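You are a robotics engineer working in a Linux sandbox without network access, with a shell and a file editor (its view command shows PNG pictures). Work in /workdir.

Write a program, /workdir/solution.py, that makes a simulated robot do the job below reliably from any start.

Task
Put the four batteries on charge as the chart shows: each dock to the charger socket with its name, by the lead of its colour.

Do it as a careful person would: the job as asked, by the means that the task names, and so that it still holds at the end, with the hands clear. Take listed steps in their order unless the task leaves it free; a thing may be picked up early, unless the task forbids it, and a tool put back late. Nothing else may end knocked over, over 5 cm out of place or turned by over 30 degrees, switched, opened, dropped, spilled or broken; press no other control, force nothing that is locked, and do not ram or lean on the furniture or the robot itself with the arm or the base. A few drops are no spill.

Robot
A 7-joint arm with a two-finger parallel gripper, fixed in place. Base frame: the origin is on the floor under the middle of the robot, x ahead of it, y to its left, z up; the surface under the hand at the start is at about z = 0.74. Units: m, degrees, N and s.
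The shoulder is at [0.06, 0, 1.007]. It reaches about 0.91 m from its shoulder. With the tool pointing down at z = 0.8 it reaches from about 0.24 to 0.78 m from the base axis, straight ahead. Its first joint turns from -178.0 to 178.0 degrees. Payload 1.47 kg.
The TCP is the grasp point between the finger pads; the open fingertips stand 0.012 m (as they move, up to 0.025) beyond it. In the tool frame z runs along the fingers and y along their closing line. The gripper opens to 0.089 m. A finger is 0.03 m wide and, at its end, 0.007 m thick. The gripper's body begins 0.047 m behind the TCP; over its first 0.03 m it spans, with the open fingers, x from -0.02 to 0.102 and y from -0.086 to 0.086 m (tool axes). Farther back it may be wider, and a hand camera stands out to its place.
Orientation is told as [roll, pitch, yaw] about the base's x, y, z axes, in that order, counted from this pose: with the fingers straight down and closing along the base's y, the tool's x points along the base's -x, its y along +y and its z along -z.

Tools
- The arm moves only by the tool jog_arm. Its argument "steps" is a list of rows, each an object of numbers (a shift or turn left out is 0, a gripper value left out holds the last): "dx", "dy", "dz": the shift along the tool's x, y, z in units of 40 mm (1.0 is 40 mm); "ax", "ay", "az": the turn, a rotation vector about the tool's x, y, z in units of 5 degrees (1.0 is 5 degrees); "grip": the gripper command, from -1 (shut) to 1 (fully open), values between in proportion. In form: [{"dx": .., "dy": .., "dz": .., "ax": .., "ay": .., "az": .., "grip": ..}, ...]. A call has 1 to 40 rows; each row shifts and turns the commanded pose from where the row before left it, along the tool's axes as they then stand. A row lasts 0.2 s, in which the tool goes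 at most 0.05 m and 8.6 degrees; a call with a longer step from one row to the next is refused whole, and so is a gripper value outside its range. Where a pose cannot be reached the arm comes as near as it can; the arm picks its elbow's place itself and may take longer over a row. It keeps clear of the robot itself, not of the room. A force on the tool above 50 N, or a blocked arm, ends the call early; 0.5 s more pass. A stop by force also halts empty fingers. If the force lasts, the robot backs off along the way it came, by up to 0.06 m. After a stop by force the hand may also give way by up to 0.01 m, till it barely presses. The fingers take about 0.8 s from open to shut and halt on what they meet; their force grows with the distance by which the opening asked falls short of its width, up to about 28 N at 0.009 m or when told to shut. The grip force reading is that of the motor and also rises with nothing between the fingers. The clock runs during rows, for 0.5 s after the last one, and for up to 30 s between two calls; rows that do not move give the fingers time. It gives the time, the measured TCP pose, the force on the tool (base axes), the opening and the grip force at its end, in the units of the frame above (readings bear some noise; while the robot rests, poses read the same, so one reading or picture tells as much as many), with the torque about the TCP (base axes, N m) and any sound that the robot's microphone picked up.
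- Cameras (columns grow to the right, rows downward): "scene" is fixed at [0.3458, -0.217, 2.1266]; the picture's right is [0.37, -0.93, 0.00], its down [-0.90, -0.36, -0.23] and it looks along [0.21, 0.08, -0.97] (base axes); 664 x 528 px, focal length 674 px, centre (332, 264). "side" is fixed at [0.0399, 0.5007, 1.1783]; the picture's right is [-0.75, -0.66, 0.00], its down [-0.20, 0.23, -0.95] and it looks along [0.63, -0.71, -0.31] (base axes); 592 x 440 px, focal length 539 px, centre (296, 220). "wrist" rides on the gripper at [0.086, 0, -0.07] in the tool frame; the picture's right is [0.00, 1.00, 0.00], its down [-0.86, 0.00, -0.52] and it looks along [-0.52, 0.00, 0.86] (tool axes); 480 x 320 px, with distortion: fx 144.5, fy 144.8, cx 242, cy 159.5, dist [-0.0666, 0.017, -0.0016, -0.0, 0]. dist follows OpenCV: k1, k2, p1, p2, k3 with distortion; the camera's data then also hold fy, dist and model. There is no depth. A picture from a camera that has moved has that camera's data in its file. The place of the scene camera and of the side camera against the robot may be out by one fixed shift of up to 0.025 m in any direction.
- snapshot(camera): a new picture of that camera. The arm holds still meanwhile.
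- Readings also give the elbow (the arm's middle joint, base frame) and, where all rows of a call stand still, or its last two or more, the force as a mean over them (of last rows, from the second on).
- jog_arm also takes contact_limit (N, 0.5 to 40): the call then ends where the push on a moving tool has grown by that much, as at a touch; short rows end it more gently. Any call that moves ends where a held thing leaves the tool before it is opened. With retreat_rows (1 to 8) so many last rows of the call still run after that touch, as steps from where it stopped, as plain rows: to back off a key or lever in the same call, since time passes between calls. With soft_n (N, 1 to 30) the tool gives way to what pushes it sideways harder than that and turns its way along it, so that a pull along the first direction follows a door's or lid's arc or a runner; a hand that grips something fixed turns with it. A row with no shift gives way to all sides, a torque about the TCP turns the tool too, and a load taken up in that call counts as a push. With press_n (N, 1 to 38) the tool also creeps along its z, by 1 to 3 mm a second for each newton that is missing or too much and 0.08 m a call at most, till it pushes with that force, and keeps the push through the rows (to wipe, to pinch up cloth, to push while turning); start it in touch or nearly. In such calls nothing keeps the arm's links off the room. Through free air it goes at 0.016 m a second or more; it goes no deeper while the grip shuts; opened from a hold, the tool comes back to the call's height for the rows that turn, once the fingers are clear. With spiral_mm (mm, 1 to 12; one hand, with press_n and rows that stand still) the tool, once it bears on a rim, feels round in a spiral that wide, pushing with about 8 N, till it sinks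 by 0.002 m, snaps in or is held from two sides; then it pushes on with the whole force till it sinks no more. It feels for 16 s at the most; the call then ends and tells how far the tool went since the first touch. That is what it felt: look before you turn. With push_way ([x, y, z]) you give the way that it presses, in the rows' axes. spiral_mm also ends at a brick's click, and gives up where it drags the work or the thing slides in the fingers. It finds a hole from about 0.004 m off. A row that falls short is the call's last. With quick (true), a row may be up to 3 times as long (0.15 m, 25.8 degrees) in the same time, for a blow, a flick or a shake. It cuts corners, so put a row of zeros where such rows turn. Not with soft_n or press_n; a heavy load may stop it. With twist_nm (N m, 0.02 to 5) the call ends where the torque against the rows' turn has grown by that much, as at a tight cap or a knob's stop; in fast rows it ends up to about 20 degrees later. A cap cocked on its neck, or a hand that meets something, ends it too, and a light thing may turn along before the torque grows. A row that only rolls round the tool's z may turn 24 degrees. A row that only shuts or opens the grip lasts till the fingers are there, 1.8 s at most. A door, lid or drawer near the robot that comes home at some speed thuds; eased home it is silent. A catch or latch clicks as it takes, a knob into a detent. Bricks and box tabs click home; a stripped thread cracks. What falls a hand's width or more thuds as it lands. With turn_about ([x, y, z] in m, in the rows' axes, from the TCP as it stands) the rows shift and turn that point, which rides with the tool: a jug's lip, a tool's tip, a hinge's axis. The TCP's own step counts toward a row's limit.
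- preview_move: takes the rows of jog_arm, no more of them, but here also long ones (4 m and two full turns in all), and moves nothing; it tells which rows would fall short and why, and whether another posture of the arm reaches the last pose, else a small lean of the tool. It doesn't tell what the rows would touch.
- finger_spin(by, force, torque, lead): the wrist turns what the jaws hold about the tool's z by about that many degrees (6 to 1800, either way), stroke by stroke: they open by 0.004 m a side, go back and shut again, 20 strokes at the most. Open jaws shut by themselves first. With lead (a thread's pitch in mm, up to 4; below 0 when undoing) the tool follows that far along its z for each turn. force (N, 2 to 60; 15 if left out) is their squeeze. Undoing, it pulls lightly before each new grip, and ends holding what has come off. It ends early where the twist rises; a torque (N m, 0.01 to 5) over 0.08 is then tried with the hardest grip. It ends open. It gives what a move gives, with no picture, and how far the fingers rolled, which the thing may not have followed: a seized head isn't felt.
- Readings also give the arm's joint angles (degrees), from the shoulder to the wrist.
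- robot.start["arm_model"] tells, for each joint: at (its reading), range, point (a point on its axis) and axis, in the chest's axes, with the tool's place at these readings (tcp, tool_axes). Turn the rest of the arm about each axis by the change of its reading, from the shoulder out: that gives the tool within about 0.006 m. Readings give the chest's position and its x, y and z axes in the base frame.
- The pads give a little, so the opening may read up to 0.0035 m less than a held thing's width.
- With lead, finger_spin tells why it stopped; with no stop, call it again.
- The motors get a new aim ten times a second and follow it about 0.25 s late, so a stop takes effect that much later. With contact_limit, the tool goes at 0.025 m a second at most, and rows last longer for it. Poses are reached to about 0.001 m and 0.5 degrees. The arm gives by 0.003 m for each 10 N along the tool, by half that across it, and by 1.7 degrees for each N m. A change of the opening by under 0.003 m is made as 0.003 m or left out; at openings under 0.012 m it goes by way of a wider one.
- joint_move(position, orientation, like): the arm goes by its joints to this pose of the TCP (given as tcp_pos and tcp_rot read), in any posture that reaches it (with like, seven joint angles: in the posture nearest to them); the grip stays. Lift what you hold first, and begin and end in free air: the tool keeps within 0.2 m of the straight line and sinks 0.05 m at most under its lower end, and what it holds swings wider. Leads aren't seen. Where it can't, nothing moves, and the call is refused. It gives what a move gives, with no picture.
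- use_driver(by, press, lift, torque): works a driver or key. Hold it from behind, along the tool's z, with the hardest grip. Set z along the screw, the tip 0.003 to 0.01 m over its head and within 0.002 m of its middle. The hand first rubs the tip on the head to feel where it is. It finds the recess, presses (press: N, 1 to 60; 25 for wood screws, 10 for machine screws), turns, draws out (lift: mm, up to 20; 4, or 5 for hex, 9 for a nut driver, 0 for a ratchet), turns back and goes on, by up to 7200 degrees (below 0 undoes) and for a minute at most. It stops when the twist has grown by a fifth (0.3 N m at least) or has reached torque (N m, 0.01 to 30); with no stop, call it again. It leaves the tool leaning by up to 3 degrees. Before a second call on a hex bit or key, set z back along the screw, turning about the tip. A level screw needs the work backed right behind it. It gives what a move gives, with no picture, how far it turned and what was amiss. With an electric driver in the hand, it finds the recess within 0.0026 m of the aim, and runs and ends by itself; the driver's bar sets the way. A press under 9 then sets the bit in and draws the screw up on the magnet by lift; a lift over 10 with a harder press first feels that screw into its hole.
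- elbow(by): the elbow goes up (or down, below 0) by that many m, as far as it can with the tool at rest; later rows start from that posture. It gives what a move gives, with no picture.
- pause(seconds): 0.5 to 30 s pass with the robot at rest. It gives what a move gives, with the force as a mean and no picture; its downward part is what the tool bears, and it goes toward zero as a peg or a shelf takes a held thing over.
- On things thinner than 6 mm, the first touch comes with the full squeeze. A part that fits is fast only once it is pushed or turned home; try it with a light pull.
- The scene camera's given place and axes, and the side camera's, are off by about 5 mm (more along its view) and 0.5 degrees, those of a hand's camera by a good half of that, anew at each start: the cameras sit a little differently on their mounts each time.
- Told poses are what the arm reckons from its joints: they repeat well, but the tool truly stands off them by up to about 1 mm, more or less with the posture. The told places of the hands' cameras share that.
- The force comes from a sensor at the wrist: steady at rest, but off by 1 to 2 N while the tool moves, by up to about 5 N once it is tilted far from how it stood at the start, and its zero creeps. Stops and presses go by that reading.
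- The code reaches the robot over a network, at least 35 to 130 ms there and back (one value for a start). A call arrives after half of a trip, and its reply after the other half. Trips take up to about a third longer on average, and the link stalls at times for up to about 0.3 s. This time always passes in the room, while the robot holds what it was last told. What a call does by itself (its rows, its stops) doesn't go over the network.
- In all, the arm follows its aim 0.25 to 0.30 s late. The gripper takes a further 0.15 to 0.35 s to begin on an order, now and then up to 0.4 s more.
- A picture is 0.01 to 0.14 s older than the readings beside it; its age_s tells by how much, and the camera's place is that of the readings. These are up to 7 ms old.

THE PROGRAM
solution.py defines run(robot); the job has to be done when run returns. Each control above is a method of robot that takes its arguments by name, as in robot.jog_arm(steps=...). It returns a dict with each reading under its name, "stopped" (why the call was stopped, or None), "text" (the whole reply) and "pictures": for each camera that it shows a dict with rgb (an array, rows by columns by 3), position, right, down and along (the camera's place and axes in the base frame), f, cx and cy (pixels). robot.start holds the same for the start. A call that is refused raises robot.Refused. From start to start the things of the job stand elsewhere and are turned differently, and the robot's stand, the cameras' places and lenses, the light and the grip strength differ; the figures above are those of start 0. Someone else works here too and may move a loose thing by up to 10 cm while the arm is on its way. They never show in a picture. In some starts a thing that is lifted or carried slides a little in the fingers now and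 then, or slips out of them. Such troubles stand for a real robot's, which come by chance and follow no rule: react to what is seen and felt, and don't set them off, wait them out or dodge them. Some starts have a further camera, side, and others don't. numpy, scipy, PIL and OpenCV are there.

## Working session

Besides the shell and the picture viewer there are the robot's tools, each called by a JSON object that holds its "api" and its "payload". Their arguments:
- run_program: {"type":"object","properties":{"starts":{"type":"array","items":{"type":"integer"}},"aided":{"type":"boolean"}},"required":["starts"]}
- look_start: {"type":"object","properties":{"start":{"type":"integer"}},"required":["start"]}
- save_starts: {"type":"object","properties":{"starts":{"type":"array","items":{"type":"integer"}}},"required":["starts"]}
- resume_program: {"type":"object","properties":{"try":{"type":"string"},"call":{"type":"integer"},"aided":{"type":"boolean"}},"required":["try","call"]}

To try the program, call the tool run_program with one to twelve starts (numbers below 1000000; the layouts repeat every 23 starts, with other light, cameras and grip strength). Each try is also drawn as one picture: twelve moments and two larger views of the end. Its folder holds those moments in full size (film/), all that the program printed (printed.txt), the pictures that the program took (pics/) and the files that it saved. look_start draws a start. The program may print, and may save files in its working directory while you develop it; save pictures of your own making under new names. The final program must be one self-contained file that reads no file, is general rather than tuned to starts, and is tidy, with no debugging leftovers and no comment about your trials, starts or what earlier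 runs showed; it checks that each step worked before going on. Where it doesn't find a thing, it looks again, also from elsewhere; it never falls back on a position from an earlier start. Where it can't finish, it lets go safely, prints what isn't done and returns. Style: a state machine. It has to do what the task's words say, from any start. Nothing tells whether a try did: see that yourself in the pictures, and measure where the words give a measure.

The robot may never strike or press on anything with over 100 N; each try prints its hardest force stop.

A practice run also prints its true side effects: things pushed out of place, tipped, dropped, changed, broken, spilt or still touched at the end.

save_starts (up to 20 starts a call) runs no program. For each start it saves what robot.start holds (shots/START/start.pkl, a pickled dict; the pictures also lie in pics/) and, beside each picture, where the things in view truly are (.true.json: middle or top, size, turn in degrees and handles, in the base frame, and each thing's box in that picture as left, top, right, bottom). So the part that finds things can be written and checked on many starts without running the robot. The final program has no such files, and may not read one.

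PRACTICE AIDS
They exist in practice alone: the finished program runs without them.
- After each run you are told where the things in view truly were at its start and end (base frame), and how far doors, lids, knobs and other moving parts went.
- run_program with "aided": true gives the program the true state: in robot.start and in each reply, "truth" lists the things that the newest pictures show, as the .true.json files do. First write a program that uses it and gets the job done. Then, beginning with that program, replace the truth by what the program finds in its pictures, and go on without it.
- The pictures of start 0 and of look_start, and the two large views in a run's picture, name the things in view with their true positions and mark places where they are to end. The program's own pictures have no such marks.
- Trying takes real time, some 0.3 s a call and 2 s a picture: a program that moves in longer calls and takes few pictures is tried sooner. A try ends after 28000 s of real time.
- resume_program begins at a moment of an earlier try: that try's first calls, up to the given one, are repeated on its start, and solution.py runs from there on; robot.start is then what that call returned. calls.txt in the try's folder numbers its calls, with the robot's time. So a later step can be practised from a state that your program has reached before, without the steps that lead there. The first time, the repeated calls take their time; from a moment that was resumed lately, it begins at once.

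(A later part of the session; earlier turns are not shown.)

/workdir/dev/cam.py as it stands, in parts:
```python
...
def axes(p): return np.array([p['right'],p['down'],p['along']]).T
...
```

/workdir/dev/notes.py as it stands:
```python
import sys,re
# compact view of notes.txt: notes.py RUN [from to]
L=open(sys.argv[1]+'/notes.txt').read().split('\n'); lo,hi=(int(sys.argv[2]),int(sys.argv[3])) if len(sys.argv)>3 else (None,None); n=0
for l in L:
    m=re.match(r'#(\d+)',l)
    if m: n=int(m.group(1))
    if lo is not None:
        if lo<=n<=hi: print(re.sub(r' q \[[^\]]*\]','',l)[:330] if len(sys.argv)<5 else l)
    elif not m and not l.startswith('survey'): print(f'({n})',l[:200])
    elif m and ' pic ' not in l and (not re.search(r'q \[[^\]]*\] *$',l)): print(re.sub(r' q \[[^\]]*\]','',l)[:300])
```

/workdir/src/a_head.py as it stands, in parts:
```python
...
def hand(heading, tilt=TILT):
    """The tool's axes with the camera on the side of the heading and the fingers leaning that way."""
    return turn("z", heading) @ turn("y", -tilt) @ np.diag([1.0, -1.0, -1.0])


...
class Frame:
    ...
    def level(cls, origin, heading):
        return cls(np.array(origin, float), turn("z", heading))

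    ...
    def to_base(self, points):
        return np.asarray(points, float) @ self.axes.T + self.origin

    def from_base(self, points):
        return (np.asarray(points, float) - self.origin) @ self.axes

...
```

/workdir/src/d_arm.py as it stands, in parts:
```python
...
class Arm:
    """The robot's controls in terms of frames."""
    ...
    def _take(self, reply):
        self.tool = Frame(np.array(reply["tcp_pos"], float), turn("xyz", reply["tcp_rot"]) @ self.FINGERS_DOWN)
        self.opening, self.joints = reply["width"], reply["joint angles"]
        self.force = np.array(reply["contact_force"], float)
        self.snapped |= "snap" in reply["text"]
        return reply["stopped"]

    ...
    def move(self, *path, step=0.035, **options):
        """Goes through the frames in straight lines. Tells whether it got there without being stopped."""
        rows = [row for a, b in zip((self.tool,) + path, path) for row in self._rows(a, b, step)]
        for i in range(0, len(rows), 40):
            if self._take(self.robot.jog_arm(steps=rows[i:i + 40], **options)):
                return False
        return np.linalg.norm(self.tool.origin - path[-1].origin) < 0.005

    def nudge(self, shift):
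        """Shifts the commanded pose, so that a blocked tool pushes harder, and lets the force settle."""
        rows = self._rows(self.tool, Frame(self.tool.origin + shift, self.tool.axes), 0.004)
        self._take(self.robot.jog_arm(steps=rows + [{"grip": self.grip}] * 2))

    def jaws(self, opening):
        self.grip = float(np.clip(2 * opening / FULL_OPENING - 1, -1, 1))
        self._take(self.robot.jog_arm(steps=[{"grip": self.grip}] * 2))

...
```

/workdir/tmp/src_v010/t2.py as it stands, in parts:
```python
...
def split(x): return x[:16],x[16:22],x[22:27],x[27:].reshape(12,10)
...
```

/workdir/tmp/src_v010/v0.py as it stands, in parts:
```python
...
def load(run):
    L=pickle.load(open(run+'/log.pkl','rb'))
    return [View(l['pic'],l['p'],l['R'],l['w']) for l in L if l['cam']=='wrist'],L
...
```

View /workdir/tmp/sheet.png

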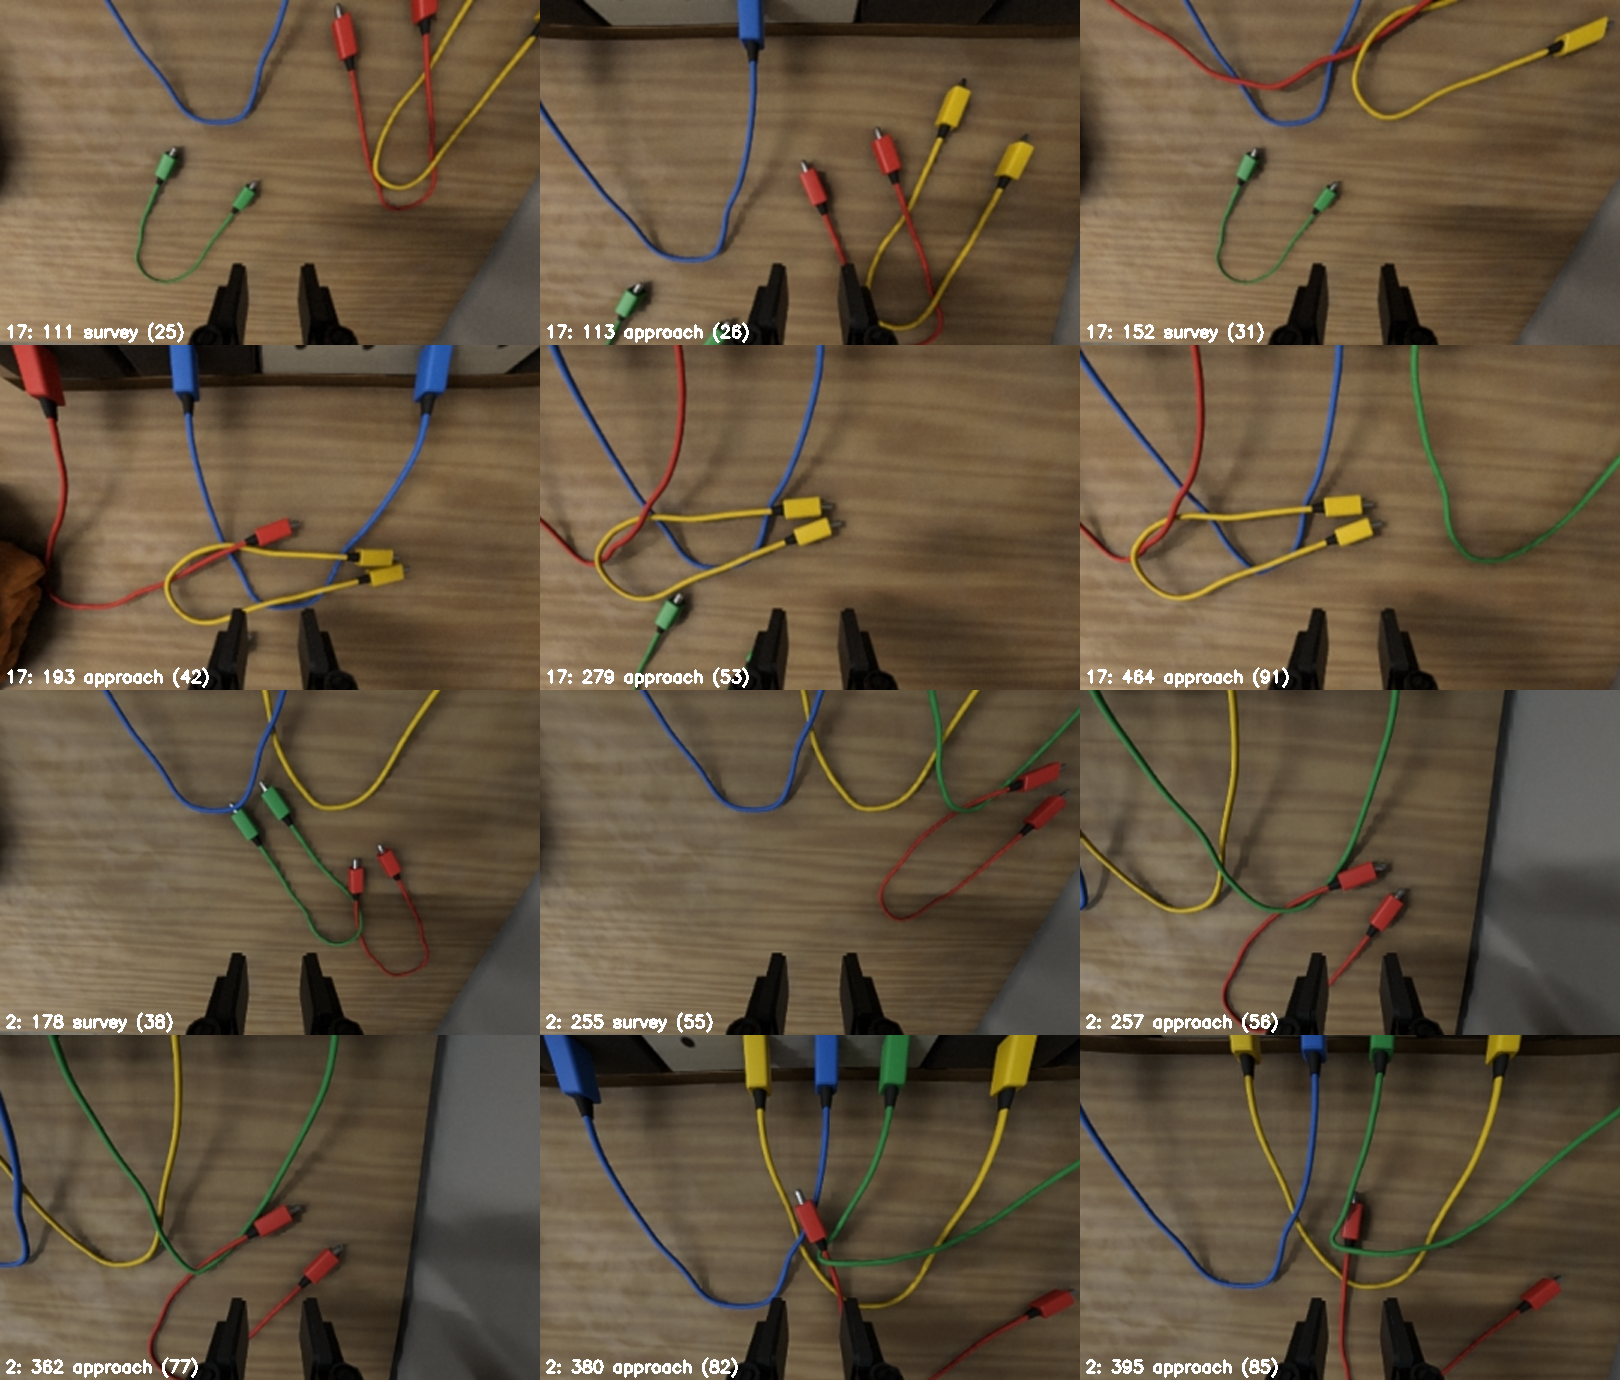

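```bash
cd /workdir && cat > dev/ins.py <<'E'
# true in-hand pose before each first push, and the outcome
import pickle,re,sys,numpy as np
for run in sys.argv[1:]:
    L={l['n']:l for l in pickle.load(open(run+'/log.pkl','rb'))}; N=open(run+'/notes.txt').read().split('\n'); n=0; pic=None
    st=[l for l in N if l.startswith('station')][0]; o=[float(x) for x in re.findall(r'-?[\d.]+(?:e-?\d+)?',st)[:4]]; y0=round(o[1]+0.09,2)-0.09
    print(run,o)
    for l in N:
        m=re.match(r'#(\d+) pic',l)
        if m: n=int(m.group(1))
        if l.startswith('held'): h=l.split()[1]
        if l.startswith('carried'): pic=L[n]; c2=l.split()[2:]
        if l.startswith('push'):
            w=l.split(); c,y,out=w[1],float(w[2]),w[3]; tr=[tuple(map(float,x.split(':'))) for x in w if ':' in x]; F=l[l.rindex('['):]
            s=''
            if pic:
                t=min((t for t in pic['truth'] or [] if t['name']==c+' plug'),key=lambda t:np.linalg.norm(t['centre']-pic['p']),default=None)
                if t: s=f"x {t['centre'][0]:.3f} dy {1000*(t['centre'][1]-y0-y):+.0f} z {t['centre'][2]:.3f} ft {t['foot_top_z']} yaw {t['yaw']} tilt {t['tilt']} tcpz {pic['p'][2]:.4f} shift {float(h)*1000:.1f} {float(c2[0])*1000:.1f} w {c2[1]}"
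                pic=None
            print(f"  {c:6} {y:6} {out:5} peak {max(f for d,f in tr):3.0f} f@3 {np.interp(3,*zip(*tr)):3.0f} {F:18}",s)
E
python3 dev/ins.py runs/014_start{9,2,12,17}
```

```text
runs/014_start9 [0.7154, 0.01129, 0.7389, -0.03985]
  blue    -0.02 home  peak  23 f@3   4 [-22.7 0.3 8.7]    x 0.683 dy +1 z 0.775 ft [0.767, 0.784] yaw -90.0 tilt 95 tcpz 0.7982 shift 0.8 1.6 w 0.0129
  blue    0.129 home  peak  13 f@3   6 [-11.6 -0.8 4.5]   x 0.683 dy +0 z 0.775 ft [0.768, 0.783] yaw -90.0 tilt 93 tcpz 0.7979 shift 2.2 1.4 w 0.0133
  red     0.217 home  peak  29 f@3  10 [-28.6 -4.9 8.8]   x 0.682 dy +1 z 0.775 ft [0.766, 0.784] yaw -90.0 tilt 95 tcpz 0.7970 shift 1.4 1.4 w 0.0133
  red      0.06 home  peak  11 f@3   5 [-10.6 -1 3.6]     x 0.682 dy -1 z 0.776 ft [0.769, 0.783] yaw -90.0 tilt 92 tcpz 0.7978 shift 1.4 1.2 w 0.0133
  yellow   0.02 home  peak  16 f@3   9 [-16 -0.8 5.7]     x 0.683 dy +1 z 0.776 ft [0.769, 0.783] yaw -91.0 tilt 92 tcpz 0.7982 shift 0.2 1.2 w 0.0133
  yellow -0.129 home  peak  23 f@3   8 [-18.9 0.6 6.2]    x 0.682 dy +1 z 0.775 ft [0.767, 0.783] yaw -90.0 tilt 93 tcpz 0.7968 shift 0.8 1.4 w 0.0133
  green  -0.217 home  peak  19 f@3   7 [-19 2.1 5.1]      x 0.682 dy +0 z 0.776 ft [0.768, 0.783] yaw -90.0 tilt 93 tcpz 0.7976 shift 1.0 1.4 w 0.0133
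  green   -0.06 home  peak  15 f@3   4 [-14.9 0.9 5.8]    x 0.681 dy +1 z 0.776 ft [0.768, 0.784] yaw -90.0 tilt 93 tcpz 0.7978 shift 1.8 1.0 w 0.0133
runs/014_start2 [0.7157, -0.08959, 0.7393, -0.01987]
  yellow   0.02 home  peak  22 f@3   7 [-18 0.6 5.4]      x 0.682 dy +1 z 0.776 ft [0.768, 0.784] yaw -90.0 tilt 94 tcpz 0.7983 shift 1.4 1.2 w 0.0128
  yellow -0.129 home  peak  13 f@3   4 [-13.2 2.6 3.8]    x 0.682 dy +1 z 0.776 ft [0.768, 0.784] yaw -90.0 tilt 93 tcpz 0.7978 shift 1.4 0.4 w 0.0132
  blue    -0.02 home  peak  13 f@3   6 [-10.7 1.4 1.7]    x 0.683 dy +1 z 0.775 ft [0.767, 0.783] yaw -90.0 tilt 93 tcpz 0.7979 shift 1.6 1.8 w 0.0128
  blue    0.129 home  peak  14 f@3   7 [-11.7 -0.6 3.6]   x 0.683 dy +1 z 0.776 ft [0.768, 0.784] yaw -90.0 tilt 94 tcpz 0.7978 shift 3.0 1.4 w 0.0132
  green  -0.217 home  peak  17 f@3   5 [-17.2 3.5 5]      x 0.682 dy +1 z 0.775 ft [0.767, 0.783] yaw -90.0 tilt 93 tcpz 0.7981 shift 2.0 0.2 w 0.0128
  green   -0.06 home  peak  13 f@3   5 [-13.1 1.4 4.3]    x 0.682 dy +1 z 0.776 ft [0.769, 0.784] yaw -90.0 tilt 88 tcpz 0.7980 shift 0.4 0.6 w 0.0132
  red     0.217 home  peak  15 f@3   5 [-14.7 -1.1 5.6]   x 0.682 dy +2 z 0.776 ft [0.768, 0.783] yaw -90.0 tilt 94 tcpz 0.7969 shift 1.2 0.8 w 0.0128
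  red      0.06 home  peak  12 f@3   3 [-11.9 -0.1 4]     x 0.681 dy +1 z 0.777 ft [0.769, 0.785] yaw -90.0 tilt 86 tcpz 0.7977 shift 0.2 -0.2 w 0.0132
runs/014_start12 [0.7157, -0.08918, 0.7383, -0.09799]
  yellow   0.02 home  peak  14 f@3   5 [-14 0.3 5.5]      x 0.682 dy +1 z 0.776 ft [0.767, 0.784] yaw -90.0 tilt 94 tcpz 0.7975 shift 1.0 1.0 w 0.0129
  yellow -0.129 home  peak  22 f@3   7 [-20.2 2.8 5.7]    x 0.681 dy +1 z 0.775 ft [0.767, 0.783] yaw -90.0 tilt 94 tcpz 0.7975 shift 0.0 0.8 w 0.0132
  green  -0.217 home  peak  16 f@3   4 [-15.5 4 5.8]      x 0.682 dy +2 z 0.775 ft [0.768, 0.783] yaw -90.0 tilt 93 tcpz 0.7970 shift 0.2 0.4 w 0.0129
  blue    -0.02 home  peak  10 f@3   5 [-10.2 0.2 1.3]    x 0.683 dy -0 z 0.774 ft [0.766, 0.782] yaw -90.0 tilt 93 tcpz 0.7963 shift 2.0 2.0 w 0.0129
  blue    0.129 home  peak  10 f@3   5 [-10 -0.5 1.6]     x 0.683 dy +1 z 0.776 ft [0.768, 0.784] yaw -90.0 tilt 94 tcpz 0.7974 shift 1.6 1.8 w 0.0132
  red     0.217 home  peak  22 f@3  12 [-19.9 -1.4 6.7]   x 0.682 dy +2 z 0.775 ft [0.767, 0.783] yaw -90.0 tilt 93 tcpz 0.7972 shift 2.2 1.6 w 0.0129
  red      0.06 stuck peak  34 f@3   9 [-34.3 0.3 9.2]    x 0.683 dy +1 z 0.775 ft [0.765, 0.784] yaw -90.0 tilt 98 tcpz 0.7977 shift 1.4 1.0 w 0.0129
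  red      0.06 rim   peak  21 f@3  21 [-21.1 0.8 8.4]    x 0.682 dy +1 z 0.776 ft [0.769, 0.783] yaw -90.0 tilt 91 tcpz 0.7955 shift 1.0 1.2 w 0.0129
  red      0.06 home  peak  12 f@3   5 [-10.2 -0.7 0.6]   
runs/014_start17 [0.7162, -0.08808, 0.7401, 0.09029]
  blue    -0.02 home  peak  15 f@3   6 [-15.1 0.5 3.7]    x 0.683 dy +1 z 0.776 ft [0.767, 0.784] yaw -90.0 tilt 94 tcpz 0.7979 shift 2.0 2.6 w 0.0127
  blue    0.129 home  peak  20 f@3   8 [-19.1 -1.1 7.2]   x 0.682 dy +0 z 0.776 ft [0.768, 0.783] yaw -90.0 tilt 93 tcpz 0.7981 shift 2.6 1.4 w 0.0132
  red     0.217 rim   peak  17 f@3  17 [-16.8 -1 5.1]     x 0.683 dy +1 z 0.774 ft [0.767, 0.782] yaw -90.0 tilt 93 tcpz 0.7971 shift 2.4 1.6 w 0.0132
  red     0.217 home  peak  25 f@3   8 [-22.7 -1.6 4.8]   
  red      0.06 rim   peak  16 f@3  16 [-15.8 0.9 5.4]    x 0.684 dy +1 z 0.776 ft [0.767, 0.784] yaw -90.0 tilt 94 tcpz 0.7996 shift 4.6 2.8 w 0.0132
  red      0.06 rim   peak  17 f@3  17 [-17.2 0.5 5.3]    
  red      0.06 rim   peak  16 f@3  16 [-16 0 5.9]        
  red      0.06 stuck peak  33 f@3  17 [-32.9 -2 8.1]     
  red      0.06 home  peak  19 f@3  16 [-15.6 -0.1 5.2]   x 0.682 dy +1 z 0.775 ft [0.768, 0.782] yaw -90.0 tilt 92 tcpz 0.7957 shift 2.8 1.4 w 0.0132
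  green  -0.217 home  peak  16 f@3   9 [-16.4 2.7 5.2]    x 0.684 dy +2 z 0.775 ft [0.767, 0.783] yaw -90.0 tilt 93 tcpz 0.7981 shift 2.2 2.4 w 0.0127
  green   -0.06 home  peak  22 f@3   9 [-19.1 1.8 6.5]    x 0.682 dy +1 z 0.775 ft [0.767, 0.782] yaw -90.0 tilt 93 tcpz 0.7976 shift 1.2 1.0 w 0.0132
```

```bash
cd /workdir && python3 dev/notes.py runs/014_start12 323 344 | cut -c1-130; cat src/x3.py; python3 dev/ins.py runs/010_start{0,4} | cut -c1-130
```

```text
#323 move t562 [0.5339 -0.0942 0.7694] [-0.1 19.8 89.6] F [-0.2 2 -0.1] w 0.0267 0.1 
#324 jaws t563 [0.534 -0.0942 0.7697] [-0.2 19.8 89.6] F [-0.1 2.1 -0.1] w 0.0129 28.2 
#325 pic 68 look<look<held_shift
held 0.0014 0.0129
#326 move t574 [0.6691 -0.029 0.7977] [-0.2 23.3 179.8] F [-1 1.5 0] w 0.0129 28 
#327 pic 69 look<look<held_shift
carried True 0.001 0.0129
#328 move t575 [0.6754 -0.0295 0.7977] [0.4 23.4 180] F [-0.7 1.5 -0.2] w 0.0129 27.7 
#329 nudge t576 [0.6771 -0.0296 0.7974] [0.3 23.4 180] F [-0.8 1.3 0.2] w 0.0129 27.4 
#330 nudge t577 [0.6786 -0.029 0.797] [0.3 23.3 180] F [-1.8 1.2 0.1] w 0.0129 27.6 
#331 nudge t578 [0.6801 -0.029 0.7972] [0.3 23.2 180] F [-4.4 1.6 0.4] w 0.0129 27.6 
#332 nudge t580 [0.6809 -0.0292 0.7965] [0.3 23 179.9] F [-4.9 1.3 -0.8] w 0.0129 28.1 
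#333 nudge t581 [0.6814 -0.0293 0.7963] [0.3 22.8 179.9] F [-9.1 1.3 0.2] w 0.0129 28.1 
#334 nudge t582 [0.682 -0.0294 0.7962] [0.3 22.7 180] F [-11.2 1.8 1.1] w 0.0129 27.6 
#335 nudge t583 [0.6828 -0.0297 0.7963] [0.3 22.6 179.9] F [-16.3 1.6 4.5] w 0.0129 27.9 
#336 nudge t585 [0.6833 -0.0297 0.7966] [0.3 22.4 180] F [-19.5 2.1 6] w 0.0129 28.5 
#337 nudge t586 [0.684 -0.0295 0.7965] [0.3 22.3 179.9] F [-22.9 2.1 7.3] w 0.0129 28.2 
#338 nudge t587 [0.6842 -0.0296 0.7967] [0.3 22 179.9] F [-28.5 1.9 9.5] w 0.0129 28.1 
#339 nudge t588 [0.6843 -0.0295 0.7968] [0.3 21.8 179.9] F [-30.6 2 10.3] w 0.0129 28 
#340 nudge t590 [0.6855 -0.0296 0.7964] [0.2 21.6 179.9] F [-32.9 2.2 11.1] w 0.0129 27.9 
#341 nudge t591 [0.6868 -0.0297 0.7961] [0.3 21.4 179.9] F [-33.1 1.8 10.2] w 0.0129 27.5 
#342 nudge t592 [0.6903 -0.0295 0.7949] [0.3 21.4 179.9] F [-29.5 1.5 7.8] w 0.0129 27.3 
#343 nudge t593 [0.6906 -0.0296 0.7948] [0.2 21.3 179.9] F [-33.4 2.4 9.2] w 0.0129 28.4 
#344 nudge t594 [0.6919 -0.0296 0.7948] [0.3 21.1 179.9] F [-35 1.8 9] w 0.0129 28 
push red 0.06 stuck -1.5:0 -0.0:1 1.5:4 2.3:4 2.8:8 3.4:11 4.2:16 4.7:19 5.4:22 5.6:28 5.7:30 6.9:32 8.2:32 11.7:29 12.0:33 13.3:3
def note(*a): pass
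def run(robot):
    a=Arm(robot); a.grip=-1
    way=np.array([1.,0,0]); 
    tip=np.array([0.0358,0,-0.0232]); local=hand(0).T@tip
    p=a.tool.origin+[0.007,0,-0.0007]+tip-hand(-0.1,23.5)@local
    a.move(Frame(p,hand(-0.1,23.5)),step=0.005)
    rest=a.force; f=np.zeros(3)
    for i in range(14):
        a.nudge(0.002*way)
        f=a.force-rest
        print(np.round((a.tool.origin-p)*1000,1),np.round(f,1),round(np.degrees(np.arcsin(a.tool.axes[0,2])),1),a.snapped)
        if a.snapped or f[0]<-34: break
runs/010_start0 [0.7153, -0.09082, 0.7395, -0.1046]
  blue    -0.02 home  peak  18 f@3   8 [-16.2 1.7 4]      x 0.682 dy -0 z 0.778 ft [0.772, 0.785] yaw -90.0 tilt 90 tcpz 0.8006 sh
  blue    0.129 home  peak   8 f@3   4 [-8.2 -1.1 0.2]    x 0.683 dy +0 z 0.777 ft [0.771, 0.784] yaw -90.0 tilt 90 tcpz 0.8005 sh
  red     0.217 home  peak   9 f@3   4 [-8.4 -1 0.9]      x 0.684 dy +0 z 0.778 ft [0.771, 0.784] yaw -90.0 tilt 90 tcpz 0.8003 sh
  red      0.06 home  peak  29 f@3   4 [-28.2 1.5 9.3]    x 0.683 dy +0 z 0.780 ft [0.77, 0.789] yaw -90.0 tilt 82 tcpz 0.8017 shi
  yellow   0.02 home  peak   8 f@3   5 [-8 1.1 0.1]       x 0.684 dy -1 z 0.778 ft [0.772, 0.785] yaw -90.0 tilt 90 tcpz 0.8017 sh
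  yellow -0.129 home  peak  13 f@3   4 [-12.6 2.2 2.8]    x 0.682 dy -1 z 0.778 ft [0.771, 0.785] yaw -90.0 tilt 90 tcpz 0.8009 sh
  green  -0.217 home  peak  11 f@3   5 [-10.5 3.6 1.9]    x 0.682 dy +0 z 0.778 ft [0.771, 0.784] yaw -90.0 tilt 90 tcpz 0.8008 sh
  green   -0.06 home  peak  25 f@3   8 [-24.9 4.6 7.1]    x 0.684 dy -1 z 0.778 ft [0.769, 0.787] yaw -90.0 tilt 96 tcpz 0.8019 sh
runs/010_start4 [0.7157, -0.09072, 0.7397, -0.1874]
  yellow   0.02 home  peak  12 f@3   5 [-12 0.9 1.6]      x 0.683 dy -1 z 0.777 ft [0.77, 0.784] yaw -90.0 tilt 91 tcpz 0.8001 shi
  yellow -0.129 home  peak  14 f@3   5 [-14.2 3.3 4.4]    x 0.681 dy -1 z 0.779 ft [0.772, 0.785] yaw -91.0 tilt 90 tcpz 0.8015 sh
  green  -0.217 home  peak  16 f@3   5 [-15.5 4.2 2.9]    x 0.681 dy -1 z 0.779 ft [0.772, 0.786] yaw -90.0 tilt 91 tcpz 0.8024 sh
  green   -0.06 home  peak  17 f@3   7 [-16 2 4]          x 0.683 dy +0 z 0.778 ft [0.772, 0.785] yaw -90.0 tilt 90 tcpz 0.8008 sh
  red     0.217 home  peak  13 f@3   6 [-9.2 -0.6 1.5]    x 0.684 dy +0 z 0.777 ft [0.77, 0.783] yaw -90.0 tilt 90 tcpz 0.8000 shi
  red      0.06 home  peak  10 f@3   5 [-7.6 0.4 0.9]     x 0.684 dy +0 z 0.777 ft [0.77, 0.784] yaw -91.0 tilt 90 tcpz 0.7994 shi
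  blue    -0.02 home  peak  10 f@3   5 [-9 0.3 -0.4]      x 0.683 dy +1 z 0.777 ft [0.77, 0.783] yaw -90.0 tilt 90 tcpz 0.7991 shi
  blue    0.129 home  peak  20 f@3  14 [-16.7 -0.5 4.1]   x 0.684 dy -1 z 0.778 ft [0.771, 0.785] yaw -90.0 tilt 90 tcpz 0.8014 sh
```

```bash
cd /workdir && grep -n "carried" -B3 runs/014_start9/notes.txt | head -5 | cut -c1-140; cat > src/x4.py <<'E'
def note(*a): pass
def run(robot):
    a=Arm(robot); a.grip=-1
    st=Frame.level([0.7154,0.01129,0.7389],-0.04); y=-0.02; way=st.axes[:,0]
    local=a.tool.from_base(st.to_base([-0.01,y,0.037]))
    def pose(back,dz,pitch):
        ax=hand(st.heading,20+pitch); return Frame(st.to_base([-back,y,0.036+dz/1000])-ax@local,ax)
    def truth():
        r=robot.snapshot(camera="wrist"); t=min((t for t in r["truth"] if t["name"]=="blue plug"),key=lambda t:np.linalg.norm(t["centre"]-a.tool.origin)); return t["centre"],t["tilt"]
    for pitch,dz in [(0,1),(0,-1),(0,0),(0,2),(0,3),(-3,0),(-3,1),(-3,2),(-3,3),(3,-1),(3,1),(3,2),(-6,1),(0,1)]:
        a.move(pose(0.003,dz,pitch),step=0.005); tr=truth(); rest=a.force; e=pose(0,dz,pitch); a.snapped=False; pushed=0; T=[]
        while True:
            a.nudge(0.002*way); pushed+=0.002; f=a.force-rest; T.append(f"{(a.tool.origin-e.origin)@way*1000:.1f}:{-f[0]:.0f}/{f[2]:.0f}")
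            if a.snapped or f[0]<-22: break
        out=a.snapped; pull=0
        for _ in range(int(pushed/0.004)+3):
            a.nudge(-0.004*way); pull=max(pull,(a.force-rest)[0])
        print(pitch,dz,tr,"HOME" if out else "no",*T[1:],"pull",round(pull),flush=True)
E
cat src/a_head.py src/b_view.py src/c_plug.py src/d_arm.py src/x4.py > solution.py
```

```text
49-held 0.0008 0.0133
50-#42 move t85 [0.6687 -0.0076 0.7982] [0.2 23.6 -179.9] F [-0.2 -0.1 -0.1] w 0.0129 27.6 q [-11 29 9 117 -17 10 12 -0.03] 
51-#43 pic 11 look<look<held_shift
52:carried True 0.0016 0.0129
--
```

{"api": "resume_program", "payload": {"try": "014_start9", "call": 42, "aided": true}}

```text
start 9: the program ran to its end; ended at 387 s after 239 calls; force stops 0; side effects: field rx lead b is still touched; picture: runs/015_start9/film.png
truly, at the start (base frame, m): red lead middle [0.48, -0.061, 0.744]; red plug middle [0.574, -0.012, 0.746], turned -78.0 degrees; red plug middle [0.588, -0.065, 0.747], turned -78.0 degrees; blue lead middle [0.52, 0.254, 0.743]; blue plug middle [0.626, 0.236, 0.746], turned -116.0 degrees; blue plug middle [0.6, 0.182, 0.746], turned -116.0 degrees; yellow lead middle [0.469, -0.102, 0.744]; yellow plug middle [0.581, -0.146, 0.746], turned -120.0 degrees; yellow plug middle [0.504, -0.2, 0.746], turned -138.0 degrees; green lead middle [0.539, 0.025, 0.743]; green plug middle [0.635, 0.075, 0.746], turned -79.0 degrees; green plug middle [0.647, 0.016, 0.746], turned -79.0 degrees
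truly, at the end (base frame, m): red lead middle [0.48, -0.061, 0.744]; red plug middle [0.575, -0.016, 0.746], turned -80.0 degrees; red plug middle [0.588, -0.065, 0.747], turned -78.0 degrees; blue lead middle [0.573, 0.069, 0.754]; blue plug middle [0.629, 0.207, 0.746], turned -32.0 degrees; blue plug middle [0.679, -0.009, 0.776], turned -90.0 degrees; yellow lead middle [0.469, -0.102, 0.744]; yellow plug middle [0.581, -0.146, 0.746], turned -120.0 degrees; yellow plug middle [0.504, -0.2, 0.746], turned -138.0 degrees; green lead middle [0.439, 0.126, 0.743]; green plug middle [0.55, 0.086, 0.746], turned -128.0 degrees; green plug middle [0.481, 0.031, 0.746], turned -127.0 degrees; orange t-shirt middle [0.557, 0.374, 0.777], its own corners (two of the hem, then the upper outer ends) [[0.577, 0.319, 0.743], [0.54, 0.373, 0.741], [0.574, 0.467, 0.741], [0.607, 0.395, 0.741]], the middle of its top edge [0.574, 0.413, 0.793], 17% lying open
0 1 ([0.689, -0.008, 0.776], 92) HOME 0.1:1/-0 1.1:4/0 2.8:5/0 3.6:8/1 4.6:11/3 6.3:11/3 8.9:11/2 pull 11
0 -1 ([0.69, -0.008, 0.774], 91) no 0.4:2/0 1.1:8/3 1.2:11/4 1.3:16/6 1.5:21/8 1.5:27/11 pull 0
0 0 ([0.69, -0.01, 0.776], 92) HOME 0.3:2/-0 2.3:3/-0 3.3:7/2 4.3:10/3 4.9:11/4 7.3:11/4 9.1:12/4 pull 11
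0 2 ([0.69, -0.008, 0.778], 92) HOME 0.5:2/-1 1.6:5/-1 3.2:6/-1 3.9:8/0 4.9:11/1 7.4:11/1 9.1:11/1 pull 11
0 3 ([0.689, -0.008, 0.779], 92) HOME -0.2:1/0 0.7:5/-1 1.9:6/-0 3.4:5/-2 4.3:9/0 4.9:11/1 7.3:11/1 9.2:10/0 pull 11
-3 0 ([0.69, -0.008, 0.777], 88) HOME 0.5:2/-0 1.7:3/0 3.3:6/1 3.9:9/2 4.8:12/4 7.4:11/4 8.7:12/4 pull 11
-3 1 ([0.69, -0.008, 0.777], 88) HOME 0.5:2/0 1.6:4/1 3.0:6/2 3.9:9/2 5.1:12/4 7.1:11/4 8.8:11/4 pull 11
-3 2 ([0.69, -0.008, 0.778], 87) HOME 0.5:2/-0 1.4:4/0 2.9:5/-0 3.6:8/1 4.7:11/2 6.1:12/3 7.8:12/3 9.0:15/4 pull 12
-3 3 ([0.689, -0.009, 0.779], 87) HOME 0.5:2/-0 1.3:4/0 2.2:6/-1 3.8:6/-0 4.8:10/0 5.4:12/2 6.7:13/2 8.4:14/2 pull 13
3 -1 ([0.689, -0.008, 0.774], 93) no 0.5:-0/0 0.6:5/2 0.7:10/4 0.8:14/6 1.0:19/8 1.1:24/10 pull 0
3 1 ([0.689, -0.01, 0.775], 93) HOME 0.5:2/-0 1.8:3/0 2.2:8/2 4.0:7/2 4.9:11/4 5.9:14/5 7.8:14/5 9.0:15/5 pull 11
3 2 ([0.689, -0.009, 0.776], 94) HOME 0.6:1/-0 1.8:3/0 3.0:4/0 4.0:7/1 4.6:10/2 5.6:13/4 8.2:11/3 pull 8
-6 1 ([0.69, -0.009, 0.778], 88) HOME 0.2:2/0 1.3:3/0 2.5:5/1 3.5:8/2 4.7:11/2 6.4:11/3 8.1:11/3 pull 11
0 1 ([0.689, -0.009, 0.776], 94) HOME 0.1:1/-0 0.9:4/1 1.9:6/1 3.3:7/1 4.4:11/3 5.3:13/4 6.7:14/4 9.1:15/4 pull 14
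```

```bash
cd /workdir && python3 - <<'E'
p='src/d_arm.py'; s=open(p).read()
s=s.replace('''    def jaws(self, opening):''','''    def rock(self, point):
        """Tips the tool up and down about a point while it keeps pushing, which frees a pin that binds."""
        rows = [{"ay": share, "grip": self.grip} for share in (0.5, 0.5, 0, -1, -0.5, -0.5, 0, 1, 0, 0)]
        self._take(self.robot.jog_arm(steps=rows, turn_about=self.tool.from_base(point).tolist()))

    def jaws(self, opening):''')
open(p,'w').write(s)
E
cat > src/x4.py <<'E'
def note(*a): pass
def run(robot):
    a=Arm(robot); a.grip=-1
    st=Frame.level([0.7153,-0.09082,0.7395],-0.1); y=0.06; way=st.axes[:,0]
    local=a.tool.from_base(st.to_base([-0.01,y,0.0377]))
    def pose(back,dz,pitch):
        ax=hand(st.heading,20+pitch); return Frame(st.to_base([-back,y,0.036+dz/1000])-ax@local,ax)
    def truth():
        r=robot.snapshot(camera="wrist"); t=min((t for t in r["truth"] if t["name"]=="red plug"),key=lambda t:np.linalg.norm(t["centre"]-a.tool.origin)); return t["centre"],t["tilt"]
    for pitch,dz in [(0,2),(-8,2),(-8,2),(8,2),(12,2),(12,1),(0,5),(0,4)]:
        a.move(pose(0.003,dz,pitch),step=0.005); tr=truth(); rest=a.force; e=pose(0,dz,pitch); a.snapped=False; pushed=0; T=[]
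        while True:
            a.nudge(0.002*way); pushed+=0.002; f=a.force-rest; d=(a.tool.origin-e.origin)@way; T.append(f"{d*1000:.1f}:{-f[0]:.0f}/{f[2]:.0f}")
            if not a.snapped and f[0]<-16:
                a.rock(st.to_base([0,y,0.036])); f=a.force-rest; d=(a.tool.origin-e.origin)@way; T.append(f"R{d*1000:.1f}:{-f[0]:.0f}/{f[2]:.0f}")
            if a.snapped or f[0]<-28: break
        out=a.snapped; pull=0
        for _ in range(int(pushed/0.004)+3):
            a.nudge(-0.004*way); pull=max(pull,(a.force-rest)[0])
        print(pitch,dz,tr,"HOME" if out else "no",*T[1:],"pull",round(pull),flush=True)
E
cat src/a_head.py src/b_view.py src/c_plug.py src/d_arm.py src/x4.py > solution.py
```

```text
(no output)
```

{"api": "resume_program", "payload": {"try": "010_start0", "call": 125, "aided": true}}

```text
start 0: the program ran to its end; ended at 427 s after 167 calls; force stops 0; side effects: none; picture: runs/016_start0/film.png
truly, at the start (base frame, m): red lead middle [0.501, -0.184, 0.743]; red plug middle [0.589, -0.12, 0.746], turned -70.0 degrees; red plug middle [0.608, -0.177, 0.746], turned -70.0 degrees; blue lead middle [0.497, 0.078, 0.744]; blue plug middle [0.596, 0.126, 0.746], turned -75.0 degrees; blue plug middle [0.599, 0.074, 0.747], turned -75.0 degrees; yellow lead middle [0.467, -0.249, 0.744]; yellow plug middle [0.57, -0.218, 0.747], turned -87.0 degrees; yellow plug middle [0.572, -0.277, 0.746], turned -90.0 degrees; green lead middle [0.538, 0.016, 0.743]; green plug middle [0.645, 0.008, 0.746], turned -110.0 degrees; green plug middle [0.624, -0.048, 0.746], turned -110.0 degrees; orange t-shirt middle [0.557, 0.274, 0.777], its own corners (two of the hem, then the upper outer ends) [[0.577, 0.219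, 0.743], [0.54, 0.273, 0.741], [0.574, 0.367, 0.741], [0.607, 0.295, 0.741]], the middle of its top edge [0.574, 0.313, 0.793], 17% lying open
truly, at the end (base frame, m): red lead middle [0.598, 0.058, 0.758]; red plug middle [0.701, 0.127, 0.776], turned -89.0 degrees; red plug middle [0.683, -0.035, 0.749], turned -91.0 degrees; blue lead middle [0.603, -0.034, 0.762]; blue plug middle [0.701, 0.039, 0.776], turned -89.0 degrees; blue plug middle [0.7, -0.109, 0.776], turned -91.0 degrees; yellow lead middle [0.467, -0.245, 0.743]; yellow plug middle [0.569, -0.216, 0.746], turned -93.0 degrees; yellow plug middle [0.572, -0.277, 0.746], turned -90.0 degrees; green lead middle [0.429, -0.06, 0.743]; green plug middle [0.536, -0.038, 0.746], turned -93.0 degrees; green plug middle [0.529, -0.083, 0.746], turned -84.0 degrees; orange t-shirt middle [0.557, 0.274, 0.777], its own corners (two of the hem, then the upper outer ends) [[0.577, 0.219, 0.743], [0.54, 0.273, 0.741], [0.574, 0.367, 0.741], [0.607, 0.295, 0.741]], the middle of its top edge [0.574, 0.313, 0.793], 17% lying open
0 2 ([0.69, -0.03, 0.779], 84) HOME -0.0:1/0 0.8:4/-0 2.0:5/0 3.6:7/2 4.3:10/3 4.5:16/5 4.8:18/6 R8.4:9/-0 pull 10
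-8 2 ([0.691, -0.03, 0.782], 82) HOME -0.7:4/-1 0.4:6/-1 1.5:7/-1 2.3:10/-0 3.4:11/1 4.0:16/3 4.3:22/5 R8.1:9/-3 pull 9
-8 2 ([0.691, -0.03, 0.782], 88) HOME -1.3:6/2 -1.2:12/4 -1.1:16/5 R2.1:4/-5 2.8:7/-4 4.2:9/-3 5.2:13/-2 6.7:13/-1 8.2:15/-1 pull 13
8 2 ([0.69, -0.03, 0.776], 103) HOME -0.4:3/-0 0.3:4/-1 1.3:6/-1 2.5:7/-2 2.6:12/0 3.4:15/1 4.2:18/3 R5.7:15/3 5.7:20/4 R9.8:11/2 pull 15
12 2 ([0.689, -0.03, 0.775], 98) HOME 0.9:1/0 2.4:2/0 3.3:3/-1 3.5:8/2 4.3:11/3 5.4:14/4 6.0:17/5 R10.0:8/3 pull 19
12 1 ([0.688, -0.03, 0.774], 94) HOME 0.7:0/0 1.8:2/0 2.1:7/3 2.1:11/4 2.2:15/6 2.3:20/8 R8.9:7/4 pull 15
0 5 ([0.689, -0.031, 0.783], 83) HOME 0.8:1/0 1.4:4/-0 2.4:6/-1 4.2:6/-2 5.0:9/0 6.2:10/1 6.4:12/0 6.8:18/2 R10.6:8/-3 pull 26
0 4 ([0.683, -0.035, 0.749], 77) no -11.0:0/-0 -9.0:-0/-0 -6.8:0/-0 -4.6:-0/-0 -3.4:-0/-1 -1.2:0/-1 1.1:0/-0 3.2:0/-1 5.2:-0/-1 6.9:0/-1 9.3:0/-1 11.1:0/-0 12.0:2/0 12.1:9/2 12.2:11/3 12.3:17/6 R12.3:18/6 12.3:22/8 R12.6:22/6 12.7:26/8 R12.8:27/8 12.9:32/10 R12.8:32/10 pull 0
```

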